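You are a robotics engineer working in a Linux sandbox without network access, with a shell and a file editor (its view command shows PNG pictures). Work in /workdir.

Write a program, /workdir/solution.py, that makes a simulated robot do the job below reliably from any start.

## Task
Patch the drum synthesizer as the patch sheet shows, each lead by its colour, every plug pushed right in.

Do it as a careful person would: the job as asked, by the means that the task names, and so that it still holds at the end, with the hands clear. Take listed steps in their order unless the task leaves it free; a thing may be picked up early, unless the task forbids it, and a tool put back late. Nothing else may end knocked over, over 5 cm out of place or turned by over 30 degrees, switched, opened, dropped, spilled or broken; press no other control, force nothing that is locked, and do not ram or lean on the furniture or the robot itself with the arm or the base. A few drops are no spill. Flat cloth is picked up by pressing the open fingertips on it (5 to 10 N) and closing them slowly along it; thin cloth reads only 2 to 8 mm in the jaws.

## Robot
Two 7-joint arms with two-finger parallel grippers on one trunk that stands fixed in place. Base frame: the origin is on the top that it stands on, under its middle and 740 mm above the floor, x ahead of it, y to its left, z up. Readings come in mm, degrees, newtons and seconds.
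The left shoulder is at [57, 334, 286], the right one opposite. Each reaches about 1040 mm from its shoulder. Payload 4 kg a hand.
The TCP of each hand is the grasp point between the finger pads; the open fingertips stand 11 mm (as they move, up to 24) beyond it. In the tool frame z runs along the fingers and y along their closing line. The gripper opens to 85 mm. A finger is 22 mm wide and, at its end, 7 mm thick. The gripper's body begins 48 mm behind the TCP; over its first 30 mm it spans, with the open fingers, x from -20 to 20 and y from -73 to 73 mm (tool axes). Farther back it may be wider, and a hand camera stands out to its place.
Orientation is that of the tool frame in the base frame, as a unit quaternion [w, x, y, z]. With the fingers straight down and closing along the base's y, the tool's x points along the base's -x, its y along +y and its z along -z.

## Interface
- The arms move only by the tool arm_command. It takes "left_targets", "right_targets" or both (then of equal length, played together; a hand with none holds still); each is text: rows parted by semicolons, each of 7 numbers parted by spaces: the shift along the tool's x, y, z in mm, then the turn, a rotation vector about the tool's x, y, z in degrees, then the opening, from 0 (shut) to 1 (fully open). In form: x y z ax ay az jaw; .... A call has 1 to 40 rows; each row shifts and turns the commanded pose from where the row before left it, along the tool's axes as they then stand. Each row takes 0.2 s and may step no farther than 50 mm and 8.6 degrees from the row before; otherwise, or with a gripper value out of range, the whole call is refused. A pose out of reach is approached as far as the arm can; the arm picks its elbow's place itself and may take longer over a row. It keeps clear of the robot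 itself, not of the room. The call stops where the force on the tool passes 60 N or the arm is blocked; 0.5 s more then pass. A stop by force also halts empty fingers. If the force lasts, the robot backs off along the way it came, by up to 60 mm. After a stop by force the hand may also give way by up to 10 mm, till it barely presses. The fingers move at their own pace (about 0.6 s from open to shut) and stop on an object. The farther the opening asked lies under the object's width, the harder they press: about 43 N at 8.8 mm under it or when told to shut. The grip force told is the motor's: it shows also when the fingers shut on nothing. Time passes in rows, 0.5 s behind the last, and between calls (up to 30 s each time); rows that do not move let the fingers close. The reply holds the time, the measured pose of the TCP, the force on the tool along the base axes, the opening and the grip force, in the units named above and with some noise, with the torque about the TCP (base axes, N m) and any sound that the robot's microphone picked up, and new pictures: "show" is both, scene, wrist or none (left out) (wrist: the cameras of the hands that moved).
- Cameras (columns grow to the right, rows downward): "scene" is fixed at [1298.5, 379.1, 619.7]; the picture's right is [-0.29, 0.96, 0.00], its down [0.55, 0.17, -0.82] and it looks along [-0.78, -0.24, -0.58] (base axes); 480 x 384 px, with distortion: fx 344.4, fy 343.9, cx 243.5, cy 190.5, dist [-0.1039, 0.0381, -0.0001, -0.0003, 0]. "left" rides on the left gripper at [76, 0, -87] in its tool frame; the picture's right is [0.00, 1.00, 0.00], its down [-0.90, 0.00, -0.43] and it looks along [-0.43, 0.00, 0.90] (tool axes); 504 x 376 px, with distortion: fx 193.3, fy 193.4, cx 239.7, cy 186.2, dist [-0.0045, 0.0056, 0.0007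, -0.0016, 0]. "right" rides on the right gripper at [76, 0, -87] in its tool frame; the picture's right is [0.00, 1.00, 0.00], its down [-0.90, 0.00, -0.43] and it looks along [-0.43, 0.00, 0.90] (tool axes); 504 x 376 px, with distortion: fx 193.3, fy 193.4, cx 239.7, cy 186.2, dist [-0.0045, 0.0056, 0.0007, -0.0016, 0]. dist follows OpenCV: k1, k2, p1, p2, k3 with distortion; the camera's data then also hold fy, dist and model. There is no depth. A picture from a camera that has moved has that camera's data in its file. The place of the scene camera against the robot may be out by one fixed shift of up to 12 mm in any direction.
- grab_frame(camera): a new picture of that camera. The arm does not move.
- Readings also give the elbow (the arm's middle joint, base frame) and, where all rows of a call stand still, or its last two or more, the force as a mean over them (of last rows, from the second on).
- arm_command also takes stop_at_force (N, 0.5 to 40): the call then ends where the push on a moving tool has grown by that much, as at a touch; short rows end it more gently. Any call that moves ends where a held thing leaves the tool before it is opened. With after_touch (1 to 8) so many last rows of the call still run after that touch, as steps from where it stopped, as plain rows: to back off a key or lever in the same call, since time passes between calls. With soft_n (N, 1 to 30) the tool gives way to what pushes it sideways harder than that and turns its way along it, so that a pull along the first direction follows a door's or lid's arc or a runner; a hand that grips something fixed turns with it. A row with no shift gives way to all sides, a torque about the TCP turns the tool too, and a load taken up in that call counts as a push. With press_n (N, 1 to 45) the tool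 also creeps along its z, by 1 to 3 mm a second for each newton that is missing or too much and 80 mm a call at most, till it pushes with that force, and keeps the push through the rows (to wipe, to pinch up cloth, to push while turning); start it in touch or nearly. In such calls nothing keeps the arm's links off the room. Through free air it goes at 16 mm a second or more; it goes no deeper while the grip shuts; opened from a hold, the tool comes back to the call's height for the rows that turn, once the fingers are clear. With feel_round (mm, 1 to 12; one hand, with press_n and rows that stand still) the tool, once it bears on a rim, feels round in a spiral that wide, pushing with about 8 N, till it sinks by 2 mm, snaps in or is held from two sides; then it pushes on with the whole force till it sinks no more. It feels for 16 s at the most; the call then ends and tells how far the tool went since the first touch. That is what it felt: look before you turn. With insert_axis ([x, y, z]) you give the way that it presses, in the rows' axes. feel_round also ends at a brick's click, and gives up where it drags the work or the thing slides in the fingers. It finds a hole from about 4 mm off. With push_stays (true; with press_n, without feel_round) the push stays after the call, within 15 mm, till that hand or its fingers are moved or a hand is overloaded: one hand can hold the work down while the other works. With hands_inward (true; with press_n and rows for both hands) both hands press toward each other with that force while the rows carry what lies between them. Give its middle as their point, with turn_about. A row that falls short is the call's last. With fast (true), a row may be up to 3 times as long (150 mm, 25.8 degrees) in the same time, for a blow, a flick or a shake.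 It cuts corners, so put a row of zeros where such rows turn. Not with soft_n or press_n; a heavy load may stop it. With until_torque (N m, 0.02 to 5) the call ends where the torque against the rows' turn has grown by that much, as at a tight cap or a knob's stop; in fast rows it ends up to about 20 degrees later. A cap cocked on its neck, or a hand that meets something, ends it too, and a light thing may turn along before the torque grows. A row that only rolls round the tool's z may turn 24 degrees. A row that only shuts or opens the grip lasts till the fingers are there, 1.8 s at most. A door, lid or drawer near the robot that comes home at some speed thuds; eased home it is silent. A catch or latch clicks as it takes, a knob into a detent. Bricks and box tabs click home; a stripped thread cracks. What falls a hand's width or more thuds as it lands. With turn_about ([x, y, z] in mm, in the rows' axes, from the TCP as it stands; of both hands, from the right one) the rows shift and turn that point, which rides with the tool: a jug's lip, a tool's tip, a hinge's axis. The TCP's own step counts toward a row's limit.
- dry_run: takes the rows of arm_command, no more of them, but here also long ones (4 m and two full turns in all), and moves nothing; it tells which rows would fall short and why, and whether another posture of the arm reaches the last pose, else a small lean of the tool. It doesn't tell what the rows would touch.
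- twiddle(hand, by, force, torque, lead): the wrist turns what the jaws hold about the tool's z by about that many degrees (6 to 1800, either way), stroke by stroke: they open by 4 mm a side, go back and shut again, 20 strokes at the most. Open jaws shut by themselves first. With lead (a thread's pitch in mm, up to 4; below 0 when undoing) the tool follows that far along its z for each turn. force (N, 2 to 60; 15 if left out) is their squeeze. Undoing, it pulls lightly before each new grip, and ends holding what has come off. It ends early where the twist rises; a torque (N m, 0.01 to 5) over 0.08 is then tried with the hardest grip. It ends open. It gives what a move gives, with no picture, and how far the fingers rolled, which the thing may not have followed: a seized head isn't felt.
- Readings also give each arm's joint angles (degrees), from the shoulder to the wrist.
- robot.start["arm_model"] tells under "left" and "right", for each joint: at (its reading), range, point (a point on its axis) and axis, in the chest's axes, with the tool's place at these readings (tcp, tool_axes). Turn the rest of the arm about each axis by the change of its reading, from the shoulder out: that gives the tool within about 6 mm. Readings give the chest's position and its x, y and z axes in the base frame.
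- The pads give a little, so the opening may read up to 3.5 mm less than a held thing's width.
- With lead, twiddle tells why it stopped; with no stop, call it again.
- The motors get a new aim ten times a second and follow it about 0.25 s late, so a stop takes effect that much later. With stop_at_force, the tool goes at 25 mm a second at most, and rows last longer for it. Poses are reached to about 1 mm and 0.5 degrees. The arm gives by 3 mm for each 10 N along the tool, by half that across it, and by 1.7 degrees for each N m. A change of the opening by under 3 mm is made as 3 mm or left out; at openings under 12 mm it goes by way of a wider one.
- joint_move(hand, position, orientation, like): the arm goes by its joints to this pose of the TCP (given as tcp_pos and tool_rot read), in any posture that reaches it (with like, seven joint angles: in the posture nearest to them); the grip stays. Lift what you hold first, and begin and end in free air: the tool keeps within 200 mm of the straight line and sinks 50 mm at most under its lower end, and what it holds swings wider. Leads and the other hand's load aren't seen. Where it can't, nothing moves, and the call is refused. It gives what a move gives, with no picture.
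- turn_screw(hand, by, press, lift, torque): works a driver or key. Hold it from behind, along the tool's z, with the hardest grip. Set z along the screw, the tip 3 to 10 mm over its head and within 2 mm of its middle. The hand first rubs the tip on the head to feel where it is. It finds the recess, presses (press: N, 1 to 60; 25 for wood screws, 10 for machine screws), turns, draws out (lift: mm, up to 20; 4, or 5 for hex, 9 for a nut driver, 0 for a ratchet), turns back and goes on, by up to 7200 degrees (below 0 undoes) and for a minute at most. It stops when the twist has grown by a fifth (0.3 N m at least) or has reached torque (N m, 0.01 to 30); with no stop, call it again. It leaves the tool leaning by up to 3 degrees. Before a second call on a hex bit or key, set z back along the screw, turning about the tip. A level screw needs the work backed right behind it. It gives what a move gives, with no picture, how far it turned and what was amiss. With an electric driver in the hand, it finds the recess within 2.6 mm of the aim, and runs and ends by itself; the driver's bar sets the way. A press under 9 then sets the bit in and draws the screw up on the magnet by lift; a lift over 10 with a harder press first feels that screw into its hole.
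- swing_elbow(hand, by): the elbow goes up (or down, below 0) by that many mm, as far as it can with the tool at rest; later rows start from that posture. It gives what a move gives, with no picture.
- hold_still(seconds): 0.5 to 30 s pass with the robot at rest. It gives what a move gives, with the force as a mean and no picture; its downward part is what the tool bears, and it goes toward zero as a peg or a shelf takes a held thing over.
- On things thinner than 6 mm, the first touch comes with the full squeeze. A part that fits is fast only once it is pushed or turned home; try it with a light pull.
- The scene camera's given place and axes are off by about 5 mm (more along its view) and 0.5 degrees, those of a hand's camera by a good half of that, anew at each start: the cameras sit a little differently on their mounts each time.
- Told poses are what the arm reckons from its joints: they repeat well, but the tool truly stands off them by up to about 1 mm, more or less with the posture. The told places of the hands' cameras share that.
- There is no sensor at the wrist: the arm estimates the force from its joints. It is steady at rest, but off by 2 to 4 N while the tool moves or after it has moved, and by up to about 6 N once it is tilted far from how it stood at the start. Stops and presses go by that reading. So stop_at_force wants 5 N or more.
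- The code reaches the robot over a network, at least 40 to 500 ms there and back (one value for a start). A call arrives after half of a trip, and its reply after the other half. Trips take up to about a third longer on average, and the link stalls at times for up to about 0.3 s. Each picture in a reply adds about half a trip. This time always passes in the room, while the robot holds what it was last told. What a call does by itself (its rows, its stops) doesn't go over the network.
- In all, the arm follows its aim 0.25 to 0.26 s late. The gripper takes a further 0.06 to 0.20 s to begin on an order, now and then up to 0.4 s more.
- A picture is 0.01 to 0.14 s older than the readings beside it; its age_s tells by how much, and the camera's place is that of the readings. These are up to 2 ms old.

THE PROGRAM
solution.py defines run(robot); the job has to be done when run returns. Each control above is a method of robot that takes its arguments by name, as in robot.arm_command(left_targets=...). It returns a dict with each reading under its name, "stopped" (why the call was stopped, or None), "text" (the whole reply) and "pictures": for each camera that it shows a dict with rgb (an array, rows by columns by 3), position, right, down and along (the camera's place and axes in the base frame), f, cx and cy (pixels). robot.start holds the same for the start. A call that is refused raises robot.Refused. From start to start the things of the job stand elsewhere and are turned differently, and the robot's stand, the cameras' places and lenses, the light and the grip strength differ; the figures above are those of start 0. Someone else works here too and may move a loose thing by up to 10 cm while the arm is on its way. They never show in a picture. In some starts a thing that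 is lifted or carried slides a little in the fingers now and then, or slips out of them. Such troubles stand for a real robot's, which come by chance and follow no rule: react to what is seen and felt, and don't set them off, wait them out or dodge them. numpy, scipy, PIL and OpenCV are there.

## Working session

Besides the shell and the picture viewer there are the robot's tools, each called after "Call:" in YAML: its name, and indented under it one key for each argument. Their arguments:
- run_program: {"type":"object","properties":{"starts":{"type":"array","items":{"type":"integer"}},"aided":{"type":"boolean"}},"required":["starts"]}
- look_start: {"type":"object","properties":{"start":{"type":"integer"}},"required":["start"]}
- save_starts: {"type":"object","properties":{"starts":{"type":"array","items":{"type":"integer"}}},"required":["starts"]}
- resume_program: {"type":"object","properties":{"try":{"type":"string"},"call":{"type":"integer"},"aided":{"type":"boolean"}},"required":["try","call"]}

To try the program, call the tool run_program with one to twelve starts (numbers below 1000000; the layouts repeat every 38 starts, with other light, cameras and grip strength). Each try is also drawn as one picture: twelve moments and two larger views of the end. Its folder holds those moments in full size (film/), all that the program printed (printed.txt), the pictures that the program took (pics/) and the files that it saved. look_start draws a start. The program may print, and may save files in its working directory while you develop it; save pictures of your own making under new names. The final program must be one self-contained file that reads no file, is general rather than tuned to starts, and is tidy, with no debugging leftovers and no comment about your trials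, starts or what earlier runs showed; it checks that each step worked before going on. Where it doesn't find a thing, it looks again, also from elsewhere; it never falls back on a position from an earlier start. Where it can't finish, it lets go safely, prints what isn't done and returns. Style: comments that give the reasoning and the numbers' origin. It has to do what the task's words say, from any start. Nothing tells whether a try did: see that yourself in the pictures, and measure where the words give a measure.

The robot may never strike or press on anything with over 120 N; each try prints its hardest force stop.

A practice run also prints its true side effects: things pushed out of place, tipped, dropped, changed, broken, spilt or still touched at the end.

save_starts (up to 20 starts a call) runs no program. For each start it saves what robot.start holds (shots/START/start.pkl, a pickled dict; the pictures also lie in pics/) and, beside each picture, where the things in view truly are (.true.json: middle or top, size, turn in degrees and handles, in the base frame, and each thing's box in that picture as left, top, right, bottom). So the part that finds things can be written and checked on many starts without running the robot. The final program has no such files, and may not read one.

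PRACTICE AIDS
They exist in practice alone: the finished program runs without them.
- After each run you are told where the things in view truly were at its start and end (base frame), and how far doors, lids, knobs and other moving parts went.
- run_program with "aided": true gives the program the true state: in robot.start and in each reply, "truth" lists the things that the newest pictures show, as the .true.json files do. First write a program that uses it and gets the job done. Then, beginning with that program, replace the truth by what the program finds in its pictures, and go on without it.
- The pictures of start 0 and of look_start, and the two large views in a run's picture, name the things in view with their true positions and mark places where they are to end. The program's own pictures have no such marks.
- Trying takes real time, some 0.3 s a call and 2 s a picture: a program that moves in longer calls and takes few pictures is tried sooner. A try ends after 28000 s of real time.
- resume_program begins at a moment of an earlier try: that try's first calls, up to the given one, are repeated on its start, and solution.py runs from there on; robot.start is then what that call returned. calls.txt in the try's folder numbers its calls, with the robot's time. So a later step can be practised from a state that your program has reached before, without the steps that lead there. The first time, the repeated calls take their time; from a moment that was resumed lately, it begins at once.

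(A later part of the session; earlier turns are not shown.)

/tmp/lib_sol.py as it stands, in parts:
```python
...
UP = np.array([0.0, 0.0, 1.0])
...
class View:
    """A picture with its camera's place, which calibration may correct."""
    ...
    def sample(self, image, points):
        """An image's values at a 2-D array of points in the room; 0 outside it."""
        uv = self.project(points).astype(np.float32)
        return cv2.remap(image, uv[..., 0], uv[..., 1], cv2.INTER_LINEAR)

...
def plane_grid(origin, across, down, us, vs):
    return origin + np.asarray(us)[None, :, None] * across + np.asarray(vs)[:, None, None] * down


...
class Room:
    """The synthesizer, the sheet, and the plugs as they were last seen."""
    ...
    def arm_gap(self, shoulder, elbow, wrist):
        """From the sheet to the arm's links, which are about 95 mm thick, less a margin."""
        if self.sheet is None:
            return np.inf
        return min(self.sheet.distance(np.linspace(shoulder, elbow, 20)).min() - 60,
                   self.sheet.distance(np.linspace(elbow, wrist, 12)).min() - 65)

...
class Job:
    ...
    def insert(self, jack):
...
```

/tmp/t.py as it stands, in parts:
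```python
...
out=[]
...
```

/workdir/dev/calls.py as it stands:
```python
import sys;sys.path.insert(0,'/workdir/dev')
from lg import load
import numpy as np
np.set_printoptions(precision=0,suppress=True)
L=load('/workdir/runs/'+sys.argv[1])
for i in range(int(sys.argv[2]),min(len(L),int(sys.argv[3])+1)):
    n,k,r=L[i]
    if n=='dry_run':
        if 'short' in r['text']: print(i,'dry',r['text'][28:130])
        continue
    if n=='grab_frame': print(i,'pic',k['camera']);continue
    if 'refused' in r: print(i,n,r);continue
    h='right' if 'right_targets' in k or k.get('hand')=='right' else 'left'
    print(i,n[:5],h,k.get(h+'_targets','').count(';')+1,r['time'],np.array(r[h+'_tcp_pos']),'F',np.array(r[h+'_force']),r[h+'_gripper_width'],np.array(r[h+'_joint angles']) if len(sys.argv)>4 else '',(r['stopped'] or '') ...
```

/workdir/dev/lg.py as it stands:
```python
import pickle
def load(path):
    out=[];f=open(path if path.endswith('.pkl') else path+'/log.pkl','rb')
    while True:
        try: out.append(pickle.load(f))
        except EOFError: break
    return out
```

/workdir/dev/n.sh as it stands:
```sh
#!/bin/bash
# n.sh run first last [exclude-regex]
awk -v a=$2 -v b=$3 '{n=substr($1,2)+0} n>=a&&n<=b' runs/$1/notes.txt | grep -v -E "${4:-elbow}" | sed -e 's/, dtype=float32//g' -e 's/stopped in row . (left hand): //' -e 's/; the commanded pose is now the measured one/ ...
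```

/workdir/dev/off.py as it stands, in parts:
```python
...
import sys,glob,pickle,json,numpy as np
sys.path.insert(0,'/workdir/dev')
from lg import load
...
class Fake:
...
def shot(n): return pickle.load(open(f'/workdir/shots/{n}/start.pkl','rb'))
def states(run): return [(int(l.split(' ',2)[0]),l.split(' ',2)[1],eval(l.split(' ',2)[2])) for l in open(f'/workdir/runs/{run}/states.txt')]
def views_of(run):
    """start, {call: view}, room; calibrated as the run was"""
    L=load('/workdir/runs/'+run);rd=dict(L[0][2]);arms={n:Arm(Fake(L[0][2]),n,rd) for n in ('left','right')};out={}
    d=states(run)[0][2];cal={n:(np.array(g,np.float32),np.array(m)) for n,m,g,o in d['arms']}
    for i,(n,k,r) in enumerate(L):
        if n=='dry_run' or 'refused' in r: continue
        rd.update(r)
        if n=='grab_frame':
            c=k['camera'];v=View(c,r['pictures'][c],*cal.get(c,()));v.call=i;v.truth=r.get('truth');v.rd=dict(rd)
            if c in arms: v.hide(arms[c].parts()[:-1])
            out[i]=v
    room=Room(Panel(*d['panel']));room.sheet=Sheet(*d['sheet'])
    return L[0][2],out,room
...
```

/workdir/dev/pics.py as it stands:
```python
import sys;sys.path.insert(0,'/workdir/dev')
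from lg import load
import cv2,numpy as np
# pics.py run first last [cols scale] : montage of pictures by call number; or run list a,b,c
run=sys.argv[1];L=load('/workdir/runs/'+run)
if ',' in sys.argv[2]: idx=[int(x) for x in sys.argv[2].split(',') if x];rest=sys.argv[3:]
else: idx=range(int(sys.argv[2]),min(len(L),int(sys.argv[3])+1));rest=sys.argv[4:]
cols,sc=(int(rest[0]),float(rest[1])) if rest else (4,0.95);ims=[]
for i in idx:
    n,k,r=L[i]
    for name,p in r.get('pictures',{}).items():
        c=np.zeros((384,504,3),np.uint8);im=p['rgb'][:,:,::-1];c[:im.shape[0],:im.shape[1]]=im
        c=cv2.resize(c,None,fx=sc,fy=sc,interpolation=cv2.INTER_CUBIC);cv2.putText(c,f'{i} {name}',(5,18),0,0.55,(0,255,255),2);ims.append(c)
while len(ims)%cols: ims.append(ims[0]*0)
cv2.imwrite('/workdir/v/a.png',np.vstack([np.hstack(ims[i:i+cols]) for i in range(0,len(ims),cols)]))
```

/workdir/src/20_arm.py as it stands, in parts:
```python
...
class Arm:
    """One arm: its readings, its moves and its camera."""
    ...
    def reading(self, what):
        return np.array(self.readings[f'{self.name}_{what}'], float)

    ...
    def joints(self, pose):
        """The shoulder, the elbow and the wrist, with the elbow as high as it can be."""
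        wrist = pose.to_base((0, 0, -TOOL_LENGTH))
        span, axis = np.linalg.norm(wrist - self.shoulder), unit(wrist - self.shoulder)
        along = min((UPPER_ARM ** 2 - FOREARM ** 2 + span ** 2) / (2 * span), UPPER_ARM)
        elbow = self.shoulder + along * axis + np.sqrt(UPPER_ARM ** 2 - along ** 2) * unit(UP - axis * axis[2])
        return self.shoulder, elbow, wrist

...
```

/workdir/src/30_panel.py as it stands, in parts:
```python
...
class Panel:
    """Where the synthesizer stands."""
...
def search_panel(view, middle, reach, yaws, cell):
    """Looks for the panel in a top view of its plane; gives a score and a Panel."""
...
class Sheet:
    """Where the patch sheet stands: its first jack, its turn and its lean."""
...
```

```bash
cd /workdir && python dev/calls.py 030_start71 187 201 j | grep -v dry| cut -c1-200; cat > dev/armgap.py <<'EOF'
from off import *
import os
for run in sorted(os.listdir('/workdir/runs')):
    if not run.startswith(sys.argv[1]) or not os.path.exists(f'/workdir/runs/{run}/states.txt'): continue
    L=load('/workdir/runs/'+run);rd=dict(L[0][2]);a=Arm(Fake(L[0][2]),'left',rd);d=states(run)[0][2]
    room=Room(Panel(*d['panel']));room.sheet=Sheet(*d['sheet']);G=[];lim=[];prev=None
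    for i,(n,k,r) in enumerate(L):
        if n in('dry_run','grab_frame') or 'refused' in r: continue
        rd.update(r);s,e,w=a.joints(a.pose);E=a.reading('elbow');J=a.reading('joint angles')
        G.append((round(room.arm_gap(s,E,w)),i,round(e[2]-E[2]),round(room.arm_gap(s,e,w))))
        if abs(J[4])>165 or J[5]<0: lim.append(i)
    G.sort();out=[]
    for g in G:
        if g[0]<15 and all(abs(g[1]-o[1])>12 for o in out): out.append(g)
    print(run,out,'J5/6',[i for k,i in enumerate(lim) if k==0 or i-lim[k-1]>10])
EOF
cd dev; python armgap.py 030
```

```text
187 arm_c left 24 348.5 [584. 141. 325.] F [ 0.  1. -1.] 20.0 [ -3.  47. -64.  52.  42. 100. 102.]  
189 arm_c left 15 352.8 [451. -15. 325.] F [1. 0. 0.] 85.2 [  7.  22. -48.  87.  20.  58. -13.]  
190 arm_c left 3 353.9 [451. -16. 248.] F [0. 1. 0.] 85.2 [ 10.  25. -44.  97.  26.  46. -18.]  
191 arm_c left 3 355.1 [451. -15. 172.] F [1. 1. 1.] 85.2 [ 15.  30. -38. 105.  35.  34. -27.]  
192 pic left
194 arm_c left 6 359.4 [301. -49. 150.] F [-0.  2. -1.] 85.2 [ 86.  25.  21. 145. -18. -34.  -7.]  
195 arm_c left 2 360.8 [301. -51. 125.] F [ 0.  3. -1.] 85.2 [ 62.  30. -11. 145. -34. -45.  10.]  
196 pic left
199 arm_c left 9 364.9 [409. -71. 150.] F [-1. -1. -2.] 50.5 [-22.  73. -74. 114.  46.  13.  37.]  
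200 arm_c left 5 366.4 [432. -70. 156.] F [-2. -1.  0.] 50.5 [-22.  83. -84. 104.  44.  31.  49.] stopped in row 4 (left hand): the arm was blocked (upper arm on something outside); the co 
201 arm_c left 2 367.5 [442. -69. 160.] F [-0. -0.  0.] 50.5 [-22.  84. -86. 100.  42.  35.  54.] stopped in row 1 (left hand): the arm was blocked (upper arm on something outside); the co 
030_start60 [(-8, 791, 187, 49), (7, 681, 77, 7)] J5/6 [39, 84, 145, 283, 396, 675]
030_start61 [(-9, 789, 13, -1), (3, 311, 31, 8), (7, 150, 6, 10), (8, 756, 9, 15), (9, 43, 12, 12), (10, 425, 7, 10), (14, 166, 88, 35)] J5/6 [39, 85, 146, 306, 421, 554, 691]
030_start62 [(13, 44, 14, 15)] J5/6 [40, 104, 168, 344, 454, 617, 640, 664]
030_start65 [(-12, 597, 155, 46)] J5/6 [40, 86, 153, 265, 402, 593]
030_start67 [(-4, 781, 9, 1), (5, 863, 3, 6), (13, 749, 8, 19)] J5/6 [40, 86, 151, 288, 411]
030_start68 [(-11, 783, 186, 61), (-7, 523, 4, 2)] J5/6 [40, 83, 144, 252, 384]
030_start70 [(12, 594, 93, 12)] J5/6 [40, 85, 144, 284, 401, 572]
030_start71 [(-6, 201, 239, 53), (3, 682, 12, 9), (12, 439, 21, 22), (14, 546, 9, 13), (14, 573, 4, 14)] J5/6 [40, 87, 145, 194, 213, 238, 261, 323, 404, 464, 485, 731, 827]
030_start85 [(-6, 773, 17, 2), (0, 822, 15, 4), (14, 450, 19, 20)] J5/6 [40, 82, 141, 262, 372]
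030_start92 [(-3, 749, 7, 3), (4, 490, 2, 5), (13, 719, 4, 18)] J5/6 [40, 86, 148, 262, 370]
030_start96 [(7, 580, 112, 14)] J5/6 [40, 83, 145, 256, 366, 575, 638]
```

```bash
cd /workdir && python dev/calls.py 030_start60 770 795 j | grep -v dry| cut -c1-150; dev/n.sh 030_start60 770 795 'held|follow'; python dev/calls.py 030_start61 780 795 j | grep -v dry| cut -c1-150; dev/n.sh 030_start61 775 795 'held|follow';  python dev/calls.py 030_start68 515 526 j | grep -v dry| cut -c1-150; dev/n.sh 030_start68 515 526 'held|follow'; python dev/pics.py 030_start71 240,246,263,467,468 3 1.2;  python dev/calls.py 030_start85 700 716 | grep -v dry
```

```text
770 hold_ left 1 1583.9 [672. 102. 102.] F [ 2. -3.  3.] 20.5 [ 20.  59.  -1.  48.   1.  74. 125.]  
771 arm_c left 1 1585.1 [674.  99. 102.] F [ 5. -7.  0.] 14.0 [ 20.  59.  -2.  48.   1.  74. 125.]  
772 arm_c left 1 1587.1 [674.  99. 102.] F [-1. -2.  1.] 20.2 [ 20.  59.  -2.  48.   1.  74. 125.]  
773 arm_c left 4 1588.8 [676. 103. 123.] F [ 0. -1. -1.] 20.2 [ 20.  57.  -2.  48.   2.  75. 125.]  
774 arm_c left 1 1589.8 [676. 103. 123.] F [ 0. -1. -1.] 10.8 [ 20.  57.  -2.  48.   2.  75. 125.]  
775 arm_c left 8 1592.0 [677. 101. 112.] F [ 0. -1.  2.] 10.8 [ 20.  58.  -2.  48.   2.  74. 124.] stopped in row 8 (left hand): the force on the tool
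776 arm_c left 1 1592.9 [677. 101. 112.] F [ 1. -2.  1.] 20.2 [ 20.  58.  -2.  48.   2.  74. 124.]  
777 arm_c left 3 1594.4 [678. 101. 128.] F [ 0. -2.  0.] 20.2 [ 20.  57.  -2.  47.   2.  76. 125.]  
779 arm_c left 25 1603.1 [677. 100. 326.] F [ 1. -1. -1.] 20.2 [ 33.  41.   7.  48.  18.  79. 116.]  
781 arm_c left 16 1607.1 [629. 481. 326.] F [ 0. -1. -1.] 85.3 [-18.  34.  13.  60. -27.  83.  79.]  
782 arm_c left 3 1608.3 [630. 481. 248.] F [ 2. -1. -1.] 85.3 [-18.  36.  12.  71. -28.  71.  83.]  
783 arm_c left 3 1609.5 [630. 480. 172.] F [ 2. -2. -2.] 85.3 [-18.  40.  11.  78. -31.  60.  89.]  
784 pic left
786 arm_c left 6 1612.3 [682. 435. 150.] F [ 2. -1. -1.] 85.3 [-36.  48.  -8.  86. -57.  51. 117.]  
787 arm_c left 2 1613.2 [681. 435. 112.] F [-0. -2.  0.] 85.3 [-36.  52. -10.  86. -58.  48. 121.]  
788 pic left
791 arm_c left 20 1619.7 [789. 350. 326.] F [-0. -2. -1.] 50.4 [ 45.  77. 108.  58. -49.  66. -43.]  
792 swing left 1 1623.7 [789. 352. 325.] F [ 0. -1. -2.] 50.4 [ 31.  50.  29.  57.  40.  61. -88.]  
793 arm_c left 2 1624.7 [790. 352. 284.] F [-0. -2. -2.] 50.4 [ 32.  53.  30.  61.  41.  58. -93.]  
794 arm_c left 6 1627.1 [790. 352. 244.] F [ 0. -2. -2.] 50.4 [ 32.  56.  31.  63.  41.  55. -97.]  
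795 arm_c left 11 1631.1 [790. 353. 164.] F [-0. -2. -1.] 50.4 [  33.   62.   32.   66.   41.   48. -104.]  
#775 1592s stop F [676.9 100.7 112.4] -145.45 0.03 [ 0.5 -1.4 2.2] to [677. 100.4 106.5]
#775 1592s touch -1.10 10 12 10.80 [ 0.5 -1.4 2.2]
#779 1603s === step white
#788 1613s seen white [(6.2, ([384., 25., 8.]), 105, 3, ([3.5, 3.4]))]
#790 1613s plan direct 0 Grasp(lean=63, skew=0, flipped=False, handle='barrel', bite=(7.236348312976852))
#792 1624s elbow 187.23 7.51 [ 31.1 50.3 28.9 57.2 40. 61.3 -88.3]
780 arm_c left 18 1663.8 [784. 357. 325.] F [-1.  1.  0.] 50.4 [ 37.  66.  84.  43. -26.  75. -58.]  
781 swing left 1 1666.8 [784. 356. 325.] F [-0.  2.  0.] 50.4 [ 25.  53.  26.  42.  30.  75. -81.]  
782 arm_c left 2 1668.1 [784. 356. 284.] F [1. 2. 0.] 50.4 [ 26.  55.  26.  47.  30.  71. -85.]  
783 arm_c left 5 1670.6 [784. 357. 245.] F [-1. -0. -1.] 50.4 [ 27.  57.  26.  51.  31.  66. -88.]  
784 arm_c left 11 1674.7 [784. 356. 165.] F [-1.  0.  0.] 50.4 [ 28.  62.  28.  56.  31.  59. -96.]  
785 arm_c left 11 1678.8 [784. 356.  84.] F [0. 1. 0.] 50.4 [  28.   68.   27.   58.   33.   54. -102.]  
786 pic left
787 arm_c left 7 1681.5 [783. 358.  49.] F [-0.  2.  1.] 26.4 [  27.   73.   27.   54.   31.   55. -104.]  
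788 arm_c left 6 1683.4 [783. 358.  24.] F [ 0.  2. -0.] 26.4 [  27.   75.   27.   54.   31.   54. -106.]  
789 arm_c left 1 1684.8 [783. 357.  24.] F [ 0.  1. -1.] 14.1 [  28.   75.   28.   53.   31.   54. -106.]  
790 arm_c left 10 1688.5 [783. 357.  95.] F [-0.  1. -1.] 14.1 [  28.   68.   27.   55.   30.   57. -101.]  
793 arm_c left 40 1704.3 [589. 169. 200.] F [0. 3. 0.] 14.1 [  7.  36.  -1.  79. -18.  63. -91.]  
794 arm_c left 10 1708.6 [534. 115. 203.] F [2. 3. 0.] 14.1 [ -4.  30. -12. 100. -41.  48. -77.]  
795 pic left
#776 1653s seen white [(5.7, ([374., 31., 8.]), 120, 2, ([3.2, 3.1]))]
#778 1653s plan direct 0 Grasp(lean=53, skew=-10, flipped=False, handle='barrel', bite=(7.459664367871337))
#781 1667s elbow 88.17 4.22 [ 25.3 53.4 25.6 42.2 30.2 74.9 -81. ]
#786 1679s take white [374.6 28.9 7.9] [23.5 97.1 -3.3] [-1.5 1.6 -0. ] [3.]
#789 1685s grip 14.10 42.8 7.94 [-0.4 -0.4 -0.5] [ 0.4 1.3 -1.4]
#792 1688s carry (0, 1) 125.00 190.00 0 [81]
515 pic left
518 arm_c left 5 1023.2 [649. 397. 150.] F [ 1. -1.  2.] 50.0 [-54.  48. -44. 111. -88.  12. 144.]  
519 arm_c left 5 1025.6 [638. 359. 150.] F [ 2. -1.  2.] 50.0 [ -38.   42.  -23.  122. -129.   34.  175.]  
520 arm_c left 9 1029.1 [638. 360.  83.] F [ 1. -0.  4.] 50.0 [ -25.   50.   -4.  122. -130.   50.  175.]  
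521 pic left
522 arm_c left 7 1031.6 [638. 359.  48.] F [1. 1. 2.] 25.8 [ -18.   55.    4.  122. -135.   58.  176.]  
523 arm_c left 6 1033.5 [639. 358.  23.] F [ 2. -1.  5.] 25.8 [ -11.   60.   13.  122. -136.   66.  171.]  
524 arm_c left 1 1034.7 [639. 358.  23.] F [ 3. -1.  5.] 13.6 [ -11.   60.   13.  122. -136.   66.  171.]  
525 arm_c left 10 1038.3 [640. 358.  93.] F [2. 0. 1.] 13.6 [  -5.   49.   22.  124. -129.   63.  159.]  
#515 1019s seen red [(4.5, ([295., -59., 7.]), 30, 0, ([2. , 2.9])), (4.4, ([ 305., -118., 7.]), 31, -2, ([2. , 3.1]))]
#517 1019s plan direct 0 Grasp(lean=58, skew=-10, flipped=False, handle='barrel', bite=(6.39313136380801))
#521 1029s take red [295.3 -58.6 7.1] [ 97.7 -21.3 -0.5] [ 0.5 -0.6 -0. ] [2.2]
#524 1035s grip 13.60 37.0 6.46 [ 0.3 -0.8 0.2] [ 2.7 -1.1 5.2]
701 arm_c left 6 1622.2 [626. 433. 149.] F [-0.  2. -0.] 85.2   
702 arm_c left 2 1623.4 [626. 433. 118.] F [-1.  4.  1.] 85.2   
703 pic left
706 arm_c left 19 1630.2 [727. 342. 325.] F [ 1. -0.  0.] 50.4   
707 swing left 1 1632.9 [727. 342. 326.] F [ 0. -0. -1.] 50.4   
708 arm_c left 2 1634.1 [726. 342. 285.] F [ 1. -0.  2.] 50.4   
709 arm_c left 5 1636.6 [727. 342. 248.] F [0. 0. 1.] 50.4   
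710 arm_c left 9 1640.7 [727. 342. 169.] F [ 1. -1.  1.] 50.4   
711 arm_c left 9 1644.9 [728. 342.  92.] F [ 1. -0.  1.] 50.4   
712 pic left
713 arm_c left 7 1647.9 [726. 343.  56.] F [ 2. -0.  2.] 24.4   
714 arm_c left 6 1649.9 [729. 344.  35.] F [3. 2. 5.] 24.4   
715 arm_c left 1 1651.1 [728. 344.  35.] F [3. 2. 5.] 6.0   
716 arm_c left 1 1653.5 [728. 344.  36.] F [1. 1. 2.] 20.0   
```

View /workdir/v/a.png

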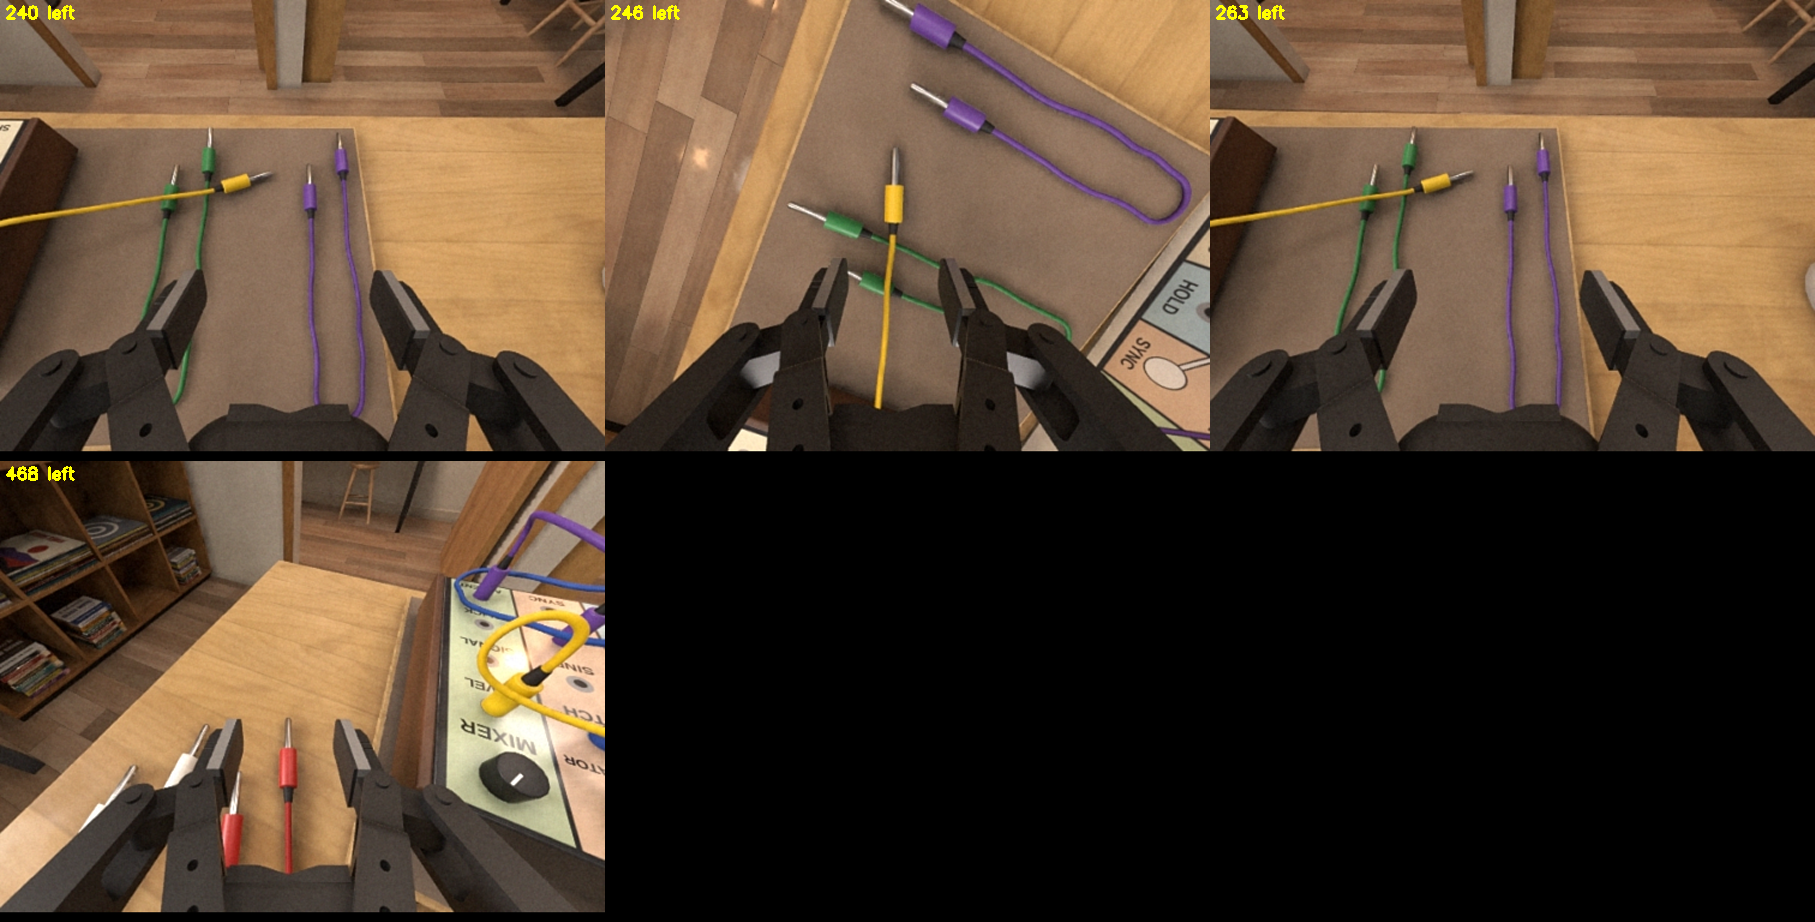

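```bash
cd /workdir && grep -c 'no plug can be' runs/0{22,24,25,30}*/notes.txt | grep -v ':0'; ls shots | wc -l; python - <<'EOF'
import sys;sys.path.insert(0,'/workdir/dev')
from off import *
import cv2
ims=[]
for n in range(38):
    s=shot(n);v=View('scene',s['pictures']['scene'])
    _,pan=search_panel(v,(500,0),600,range(0,360,4),4)
    g=plane_grid(pan.origin*(1,1,0)+UP*3,pan.right,pan.front,np.arange(200,500,1.4),np.arange(-380,100,1.4))
    im=np.ascontiguousarray(v.sample(v.rgb,g).clip(0,255).astype(np.uint8)[:,:,::-1]);cv2.putText(im,str(n),(5,18),0,0.6,(0,255,255),2);ims.append(im)
while len(ims)%10: ims.append(ims[0]*0)
cv2.imwrite('v/a.png',np.vstack([np.hstack(ims[i:i+10]) for i in range(0,40,10)]))
EOF
```

```text
runs/022_start10/notes.txt:1
runs/022_start14/notes.txt:1
runs/022_start28/notes.txt:8
runs/022_start7/notes.txt:7
runs/030_start65/notes.txt:10
38
```

View /workdir/v/a.png

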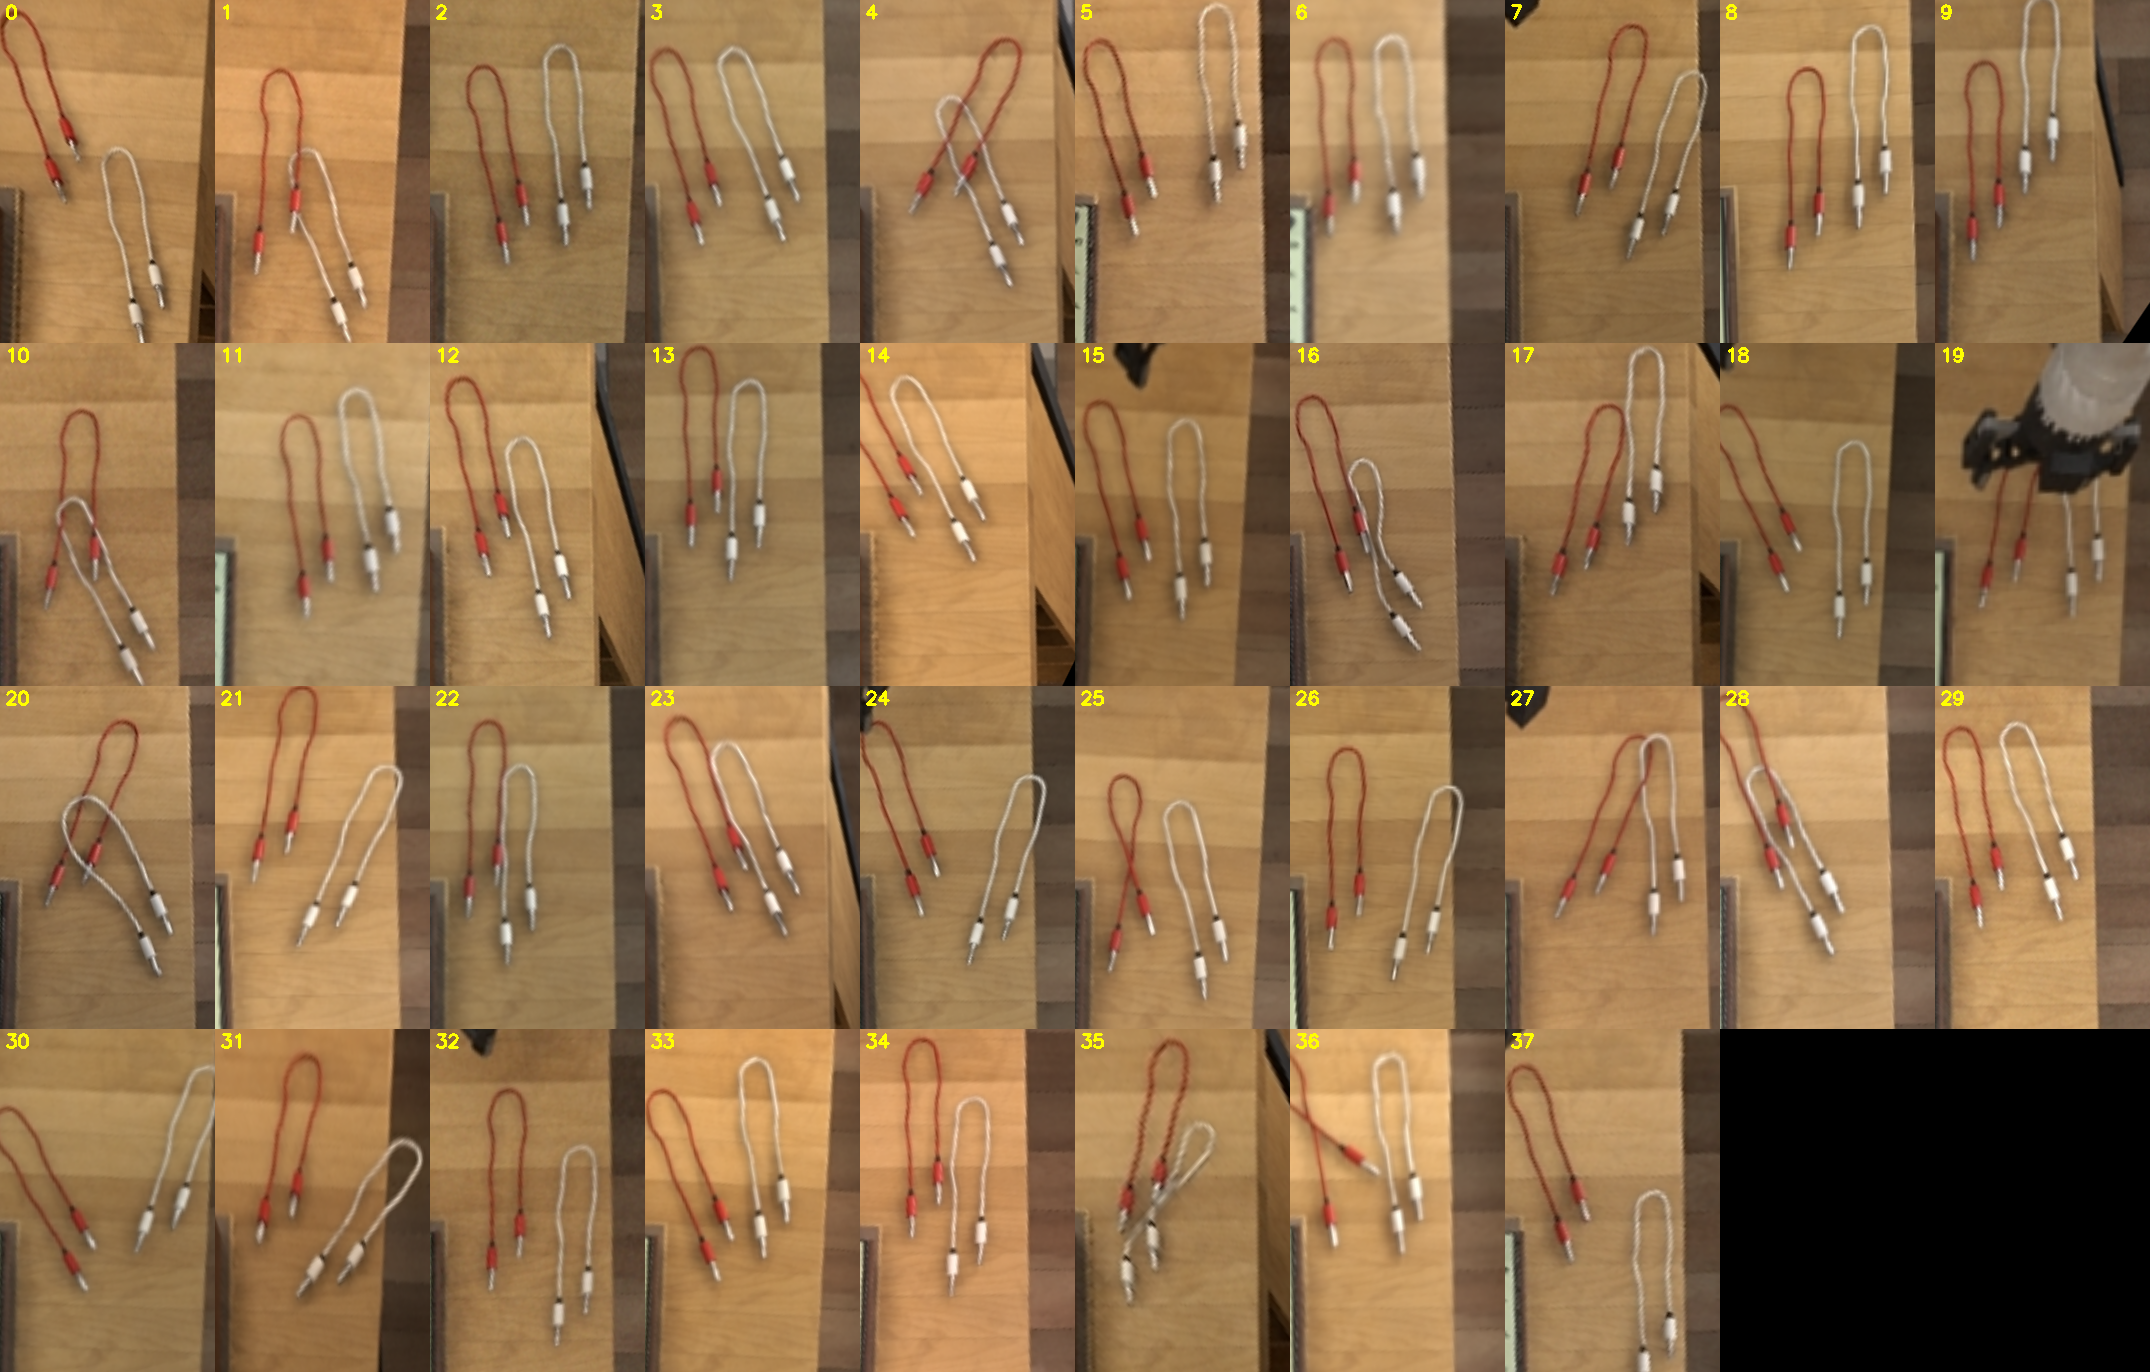

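```bash
cd /workdir && wc -l src/* && cat src/10_core* src/20_arm*
```

```text
  219 src/10_core.py
  176 src/20_arm.py
  258 src/30_panel.py
  302 src/40_leads.py
  131 src/50_room.py
  821 src/60_job.py
 1907 total
"""Patches the drum synthesizer as its patch sheet shows.

The arm nearer to the synthesizer finds the panel, reads the sheet and then takes
one plug after another from where it lies. Over the jack the hand's camera measures
how the plug sits in the fingers. The pin is felt into the jack and let go, and the
fingertips press the plug home from above, which also tells how deep it sits. A cord
that has got under a plug is combed out. The synthesizer stands loose, so wherever
a cord could catch on the hand, the hand moves by feel.
"""
import contextlib
import copy
import functools
import itertools
from collections import Counter, deque, namedtuple

import cv2
import numpy as np
from scipy.optimize import least_squares, minimize
from scipy.spatial.transform import Rotation

UP = np.array([0.0, 0.0, 1.0])


class Trouble(Exception):
    """A step did not work; the caller may look again and retry."""


class Snag(Trouble):
    """The hand, or the lead in it, was held back on its way."""


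# ---------------------------------------------------------------------------
# Geometry. Lengths are in mm and angles in degrees, in the base frame.
# ---------------------------------------------------------------------------

def unit(v):
    return v / np.linalg.norm(v, axis=-1, keepdims=True)


def heading(yaw):
    return np.array([np.cos(np.radians(yaw)), np.sin(np.radians(yaw)), 0.0])


def yaw_of(v):
    return np.degrees(np.arctan2(v[1], v[0]))


def wrap(angle):
    return (angle + 180.0) % 360.0 - 180.0


def turn(rotvec):
    return cv2.Rodrigues(np.radians(np.asarray(rotvec, float)))[0]


def turn_between(first, second):
    """Rotation vector from one attitude to another, in the axes of the first."""
    return np.degrees(Rotation.from_matrix(first.T @ second).as_rotvec())


def box_distance(points, low, high):
    """Signed distance from a box whose edges run along the points' axes."""
    d = np.maximum(np.subtract(low, points), np.subtract(points, high))
    return np.linalg.norm(np.maximum(d, 0), axis=-1) + np.minimum(d.max(-1), 0)


def segment_distance(points, a, b):
    t = np.clip((points - a) @ (b - a) / ((b - a) @ (b - a)), 0, 1)
    return np.linalg.norm(points - a - t[..., None] * (b - a), axis=-1)


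class Pose(namedtuple('Pose', 'p yaw pitch')):
    """A tool pose with a level closing line, which is all that this job needs.

    The hand's camera is on the side that yaw points to. At pitch 0 the fingers
    point down; a positive pitch swings them toward yaw, so the camera is on top.
    """

    @property
    def R(self):
        c, s = np.cos(np.radians(self.pitch)), np.sin(np.radians(self.pitch))
        h = heading(self.yaw)
        return np.column_stack([h * c + UP * s, (h[1], -h[0], 0.0), h * s - UP * c])

    def moved(self, by):
        return self._replace(p=self.p + by)

    def at_height(self, z):
        return self.moved(UP * (z - self.p[2]))

    def apart(self, other):
        """A distance in which a degree counts as much as it moves the camera."""
        return np.linalg.norm([*(self.p - other.p), 2 * (self.yaw - other.yaw), 2 * (self.pitch - other.pitch)])

    def to_base(self, points):
        return self.p + np.asarray(points, float) @ self.R.T

    @staticmethod
    def placing(tool_point, place, yaw, pitch):
        """The pose that brings a point of the tool to a place."""
        return Pose(place - Pose(np.zeros(3), yaw, pitch).to_base(tool_point), yaw, pitch)


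def trace(poses, step=40.0, swing=8.0):
    """Poses along straight legs, without the first, no more than a step apart."""
    out = []
    for a, b in zip(poses, poses[1:]):
        angle = np.hypot(b.yaw - a.yaw, b.pitch - a.pitch)
        n = int(np.ceil(max(np.linalg.norm(b.p - a.p) / step, angle / swing, 1)))
        out += [Pose(*(x + (y - x) * k / n for x, y in zip(a, b))) for k in range(1, n + 1)]
    return out


# ---------------------------------------------------------------------------
# The hand's shape, in the tool frame, for clearances and for what it hides.
# ---------------------------------------------------------------------------

CAMERA = np.array([76.0, 0.0, -87.0])
HALF_FINGER = 11.0


def fingertip(opening):
    """How far the tips stand beyond the TCP: each swings on a link of 57.5 mm."""
    return np.sqrt(57.5 ** 2 - (opening / 2 - 5.5) ** 2) - 33.0


def hand_parts(opening):
    """The corners of convex parts, measured in pictures of one hand by the other."""
    y, z = opening / 2, fingertip(opening)
    knuckle = np.array([62.0, -87.0]) + np.array([-5.0, 21.0]) * (85 - opening) / 71
    finger = [
        (11, [(y, z), (y + 7, z), (y + 13, z - 9), (y, z - 38), (y + 13, z - 34)]),
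        (13, [(y, z - 38), (y + 11, z - 28), (y + 31, z - 47), (y + 2, z - 51)]),
        (11, [(y + 20, z - 52), (y + 31, z - 47), knuckle + (7, 0), knuckle - (10, 10)]),
        (19, [(y + 1, z - 42), (y + 13, z - 42), (21, -80), (6, -80)])]
    parts = [np.array([(sx * half, sy * a, b) for sx in (-1, 1) for a, b in outline])
             for half, outline in finger for sy in (-1, 1)]
    ring = np.array([heading(a) for a in range(0, 360, 45)])
    parts.append(np.array([(sx * a, sy * b, c) for sx in (-1, 1) for sy in (-1, 1)
                           for a, b, c in ((18, 20, -48), (20, 43, -78), (34, 32, -105))]))
    parts.append(np.vstack([ring * 40 + UP * -105, ring * 45 + UP * -200]))
    parts.append(np.vstack([ring * 45 + UP * -200, ring * 48 + UP * -340]))
    parts.append(np.array(list(itertools.product((35, 77), (-47, 47), (-166, -141)))))
    parts.append(np.array(list(itertools.product((-58, -30), (-15, 15), (-120, -81)))))
    parts.append(np.array([(a, sy * 15, b) for sy in (-1, 1)
                           for a, b in ((88, -80), (62, -92), (74, -118), (100, -106))]))
    return parts


@functools.lru_cache(None)
def hand_points(opening):
    """Points on the parts' edges and diagonals, closer together than a plug is wide."""
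    out = []
    for part in hand_parts(opening):
        for a, b in itertools.combinations(part, 2):
            out.append(np.linspace(a, b, int(np.linalg.norm(b - a) / (6 if a[2] > -150 else 30)) + 2))
    points = np.vstack(out)
    cells = np.round(points / np.clip(np.round(-points[:, 2:] / 12), 2, 14)).astype(int)
    return np.vstack([points[np.unique(cells, axis=0, return_index=True)[1]], *hand_parts(opening)])


# ---------------------------------------------------------------------------
# Pictures
# ---------------------------------------------------------------------------

class View:
    """A picture with its camera's place, which calibration may correct."""

    def __init__(self, name, picture, gains=1, mount=np.zeros(6)):
        self.name, self.lens, self.mount = name, picture, mount
        self.rgb = np.asarray(picture['rgb'], np.float32) * gains
        self.told = (np.array(picture['position'], float),
                     np.array([picture[k] for k in ('right', 'down', 'along')], float))
        self.correct(0)
        self.seen = np.ones(self.rgb.shape[:2], np.float32)

    def correct(self, error):
        """Applies the mount's error and a further one: a shift and a turn in the camera's axes."""
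        (position, axes), error = self.told, self.mount + error
        self.position, self.axes = position + error[:3] @ axes, turn(error[3:]).T @ axes

    def in_tool(self, p, R):
        """The view in the frame of the tool that carries the camera."""
        view = copy.copy(self)
        view.told = (self.told[0] - p) @ R, self.told[1] @ R
        view.correct(0)
        return view

    def project(self, points):
        c = (np.asarray(points) - self.position) @ self.axes.T
        depth = np.maximum(c[..., 2], 1e-3)
        # Far outside the picture the lens polynomial would fold back into it.
        x, y = np.clip(c[..., 0] / depth, -2, 2), np.clip(c[..., 1] / depth, -2, 2)
        k1, k2, p1, p2, k3 = self.lens['dist']
        r = x * x + y * y
        gain = 1 + r * (k1 + r * (k2 + r * k3))
        return np.stack([
            self.lens['cx'] + self.lens['f'] * (x * gain + 2 * p1 * x * y + p2 * (r + 2 * x * x)),
            self.lens['cy'] + self.lens['fy'] * (y * gain + 2 * p2 * x * y + p1 * (r + 2 * y * y))], -1)

    def sample(self, image, points):
        """An image's values at a 2-D array of points in the room; 0 outside it."""
        uv = self.project(points).astype(np.float32)
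        return cv2.remap(image, uv[..., 0], uv[..., 1], cv2.INTER_LINEAR)

    def hide(self, parts):
        """Marks the pixels behind convex parts as telling nothing."""
        for part in parts:
            a, b = np.triu_indices(len(part), 1)
            points = np.vstack([part[a] + (part[b] - part[a]) * t for t in np.linspace(0, 1, 6)])
            c = (points - self.position) @ self.axes.T
            points = points[(c[:, 2] > 8) & (np.abs(c[:, :2]).max(1) < 2 * c[:, 2])]
            if len(points) > 2:
                hull = cv2.convexHull(np.round(self.project(points) * 8).astype(np.int32))
                cv2.fillConvexPoly(self.seen, hull, 0.0, shift=3)


def plane_grid(origin, across, down, us, vs):
    return origin + np.asarray(us)[None, :, None] * across + np.asarray(vs)[:, None, None] * down


# ---------------------------------------------------------------------------
# The arms
# ---------------------------------------------------------------------------

FULL_OPENING = 85.0
UPPER_ARM, FOREARM, TOOL_LENGTH = 421.0, 314.0, 310.0       # between the arm model's joints
EASY_SPAN = 710.0   # from shoulder to wrist; in a straighter arm the elbow hangs low and swings about
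STILL = np.zeros(6)
TOUCH = 7.0     # N: over the reading's error of 4, under the 10 that drag the synthesizer


class Arm:
    """One arm: its readings, its moves and its camera."""

    def __init__(self, robot, name, readings):
        self.robot, self.name, self.readings = robot, name, readings
        second_joint = robot.start['arm_model'][name]['point'][1]
        self.shoulder = readings['chest position'] + second_joint @ np.array(readings['chest axes'])
        self.opening = min(self.width, FULL_OPENING)
        self.mount = np.zeros(6)
        self.gains = np.ones(3, np.float32)
        self.heard = ''

    def reading(self, what):
        return np.array(self.readings[f'{self.name}_{what}'], float)

    @property
    def p(self):
        return self.reading('tcp_pos')

    @property
    def R(self):
        return Rotation.from_quat(self.reading('tool_rot'), scalar_first=True).as_matrix()

    @property
    def width(self):
        return float(self.reading('gripper_width'))

    @property
    def force(self):
        return self.reading('force')

    @property
    def stopped_by_force(self):
        return 'force' in (self.readings.get('stopped') or '')

    @property
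    def contorted(self):
        """Long turns of the hand can tip the shoulder over, and the elbow then hangs low. They can
        also bend the wrist the other way, and its last joint then ends where the hand looks ahead."""
        angles = self.reading('joint angles')
        return abs(wrap(angles[0] + self.outward(self.p))) > 100 or angles[5] < 0

    def outward(self, place):
        return yaw_of(place - self.shoulder)

    def unwound(self, pose):
        """The pose with its yaw counted within the last joint's range, whose
        middle lies where the camera is on the side away from the shoulder."""
        outward = self.outward(pose.p)
        return pose._replace(yaw=outward + wrap(pose.yaw - outward))

    @property
    def pose(self):
        R = self.R
        return self.unwound(Pose(self.p, yaw_of(R[:, 1]) + 90, np.degrees(np.arctan2(R[2, 0], -R[2, 2]))))

    def parts(self):
        return [self.p + part @ self.R.T for part in hand_parts(min(self.width, FULL_OPENING))]

    def joints(self, pose):
        """The shoulder, the elbow and the wrist, with the elbow as high as it can be."""
        wrist = pose.to_base((0, 0, -TOOL_LENGTH))
        span, axis = np.linalg.norm(wrist - self.shoulder), unit(wrist - self.shoulder)
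        along = min((UPPER_ARM ** 2 - FOREARM ** 2 + span ** 2) / (2 * span), UPPER_ARM)
        elbow = self.shoulder + along * axis + np.sqrt(UPPER_ARM ** 2 - along ** 2) * unit(UP - axis * axis[2])
        return self.shoulder, elbow, wrist

    def spare_reach(self, pose):
        return EASY_SPAN - np.linalg.norm(self.joints(pose)[2] - self.shoulder)

    def drawn_in(self, pose):
        """The pose, moved toward the shoulder if the arm would be too straight there."""
        for _ in range(2):
            pose = pose.moved(heading(self.outward(self.joints(pose)[2])) * min(self.spare_reach(pose), 0))
        return pose

    def lift_elbow(self):
        """The arm lets its elbow sink when the hand turns; this brings it back up."""
        lack = self.joints(self.pose)[1][2] - self.reading('elbow')[2]
        if lack > 25:
            with contextlib.suppress(self.robot.Refused):
                self.readings.update(self.robot.swing_elbow(hand=self.name, by=float(lack)))
                note('  elbow', lack, self.joints(self.pose)[1][2] - self.reading('elbow')[2], self.reading('joint angles'))

    def targets(self, rows):
        jaw = self.opening / FULL_OPENING
        return {f'{self.name}_targets': ';'.join(' '.join(f'{v:.3f}' for v in (*row, jaw)) for row in rows)}

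    def rows_along(self, poses, step=48.0, swing=8.4):
        """Rows from here through the poses, a little under the interface's limits."""
        p, R, rows = self.p, self.R, []
        for pose in trace([self.pose, *map(self.unwound, poses)], step, swing):
            shift, rotation = pose.p - p, turn_between(R, pose.R)
            n = int(np.linalg.norm(rotation) / (swing + 0.1)) + 1
            for _ in range(n):
                rows.append(np.r_[shift @ R, rotation] / n)
                R = R @ turn(rotation / n)
            p = pose.p
        return rows

    def reaches(self, *poses):
        """Whether the arm could follow this path from where it is."""
        rows = self.rows_along(poses, step=250.0, swing=25.0)
        return 'fall short' not in self.robot.dry_run(**self.targets(rows[:40]))['text']

    def call(self, rows, **options):
        """Sends rows; tells why the call stopped, if it did."""
        self.heard = ''
        for first in range(0, len(rows), 40):
            self.readings.update(self.robot.arm_command(**self.targets(rows[first:first + 40]), **options))
            lines = self.readings['text'].splitlines()
            self.heard += ' '.join(line for line in lines if line.startswith('heard'))
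            why = self.readings['stopped'] or next((line for line in lines if 'out of reach' in line), None)
            if why:
                return why
        return None

    def go(self, *poses, step=48.0, **options):
        """Moves through poses and comes to rest, or raises why it didn't."""
        why = self.call(self.rows_along(poses, step) + [STILL], **options)
        if why:
            raise Trouble(why)

    def feel(self, *poses, step=10.0, patience=3):
        """Moves until something holds the hand back; tells whether it got through.

        The reading's own error can stop it too, but not twice at one place.
        """
        ahead, stops = trace([self.pose, *map(self.unwound, poses)], step, 4.0), []
        while self.call(self.rows_along(ahead) + [STILL], stop_at_force=TOUCH):
            here = self.pose
            note('  stop', str(self.readings['stopped'])[17:70], here.p, here.yaw, here.pitch, self.force, 'to', ahead[-1].p)
            if len(stops) == patience or any(here.apart(stop) < 18 for stop in stops):
                return False
            stops.append(here)
            ahead = ahead[np.argmin([pose.apart(here) for pose in ahead]) + 1:] or ahead[-1:]
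        return True

    def set_fingers(self, opening):
        self.opening = opening
        self.call([STILL])

    def wait(self, seconds):
        for left in range(seconds, 0, -30):
            self.readings.update(self.robot.hold_still(seconds=min(left, 30)))

    def unfold(self, pose):
        """Goes by the joints to a pose, with the elbow up and no joint near its end."""
        outward = self.outward(pose.p)
        like = [-outward, 35, 0, 75, 0, 60, wrap(outward - pose.yaw)]
        try:
            self.readings.update(self.robot.joint_move(
                hand=self.name, position=pose.p.tolist(), like=[float(angle) for angle in like],
                orientation=Rotation.from_matrix(pose.R).as_quat(scalar_first=True).tolist()))
        except self.robot.Refused:
            return False
        return np.linalg.norm(self.p - pose.p) < 10

    def picture(self):
        reply = self.robot.grab_frame(camera=self.name)
        view = View(self.name, reply['pictures'][self.name], self.gains, self.mount)
        view.hide(self.parts()[:-1])    # the last part is the camera itself
        return view
```

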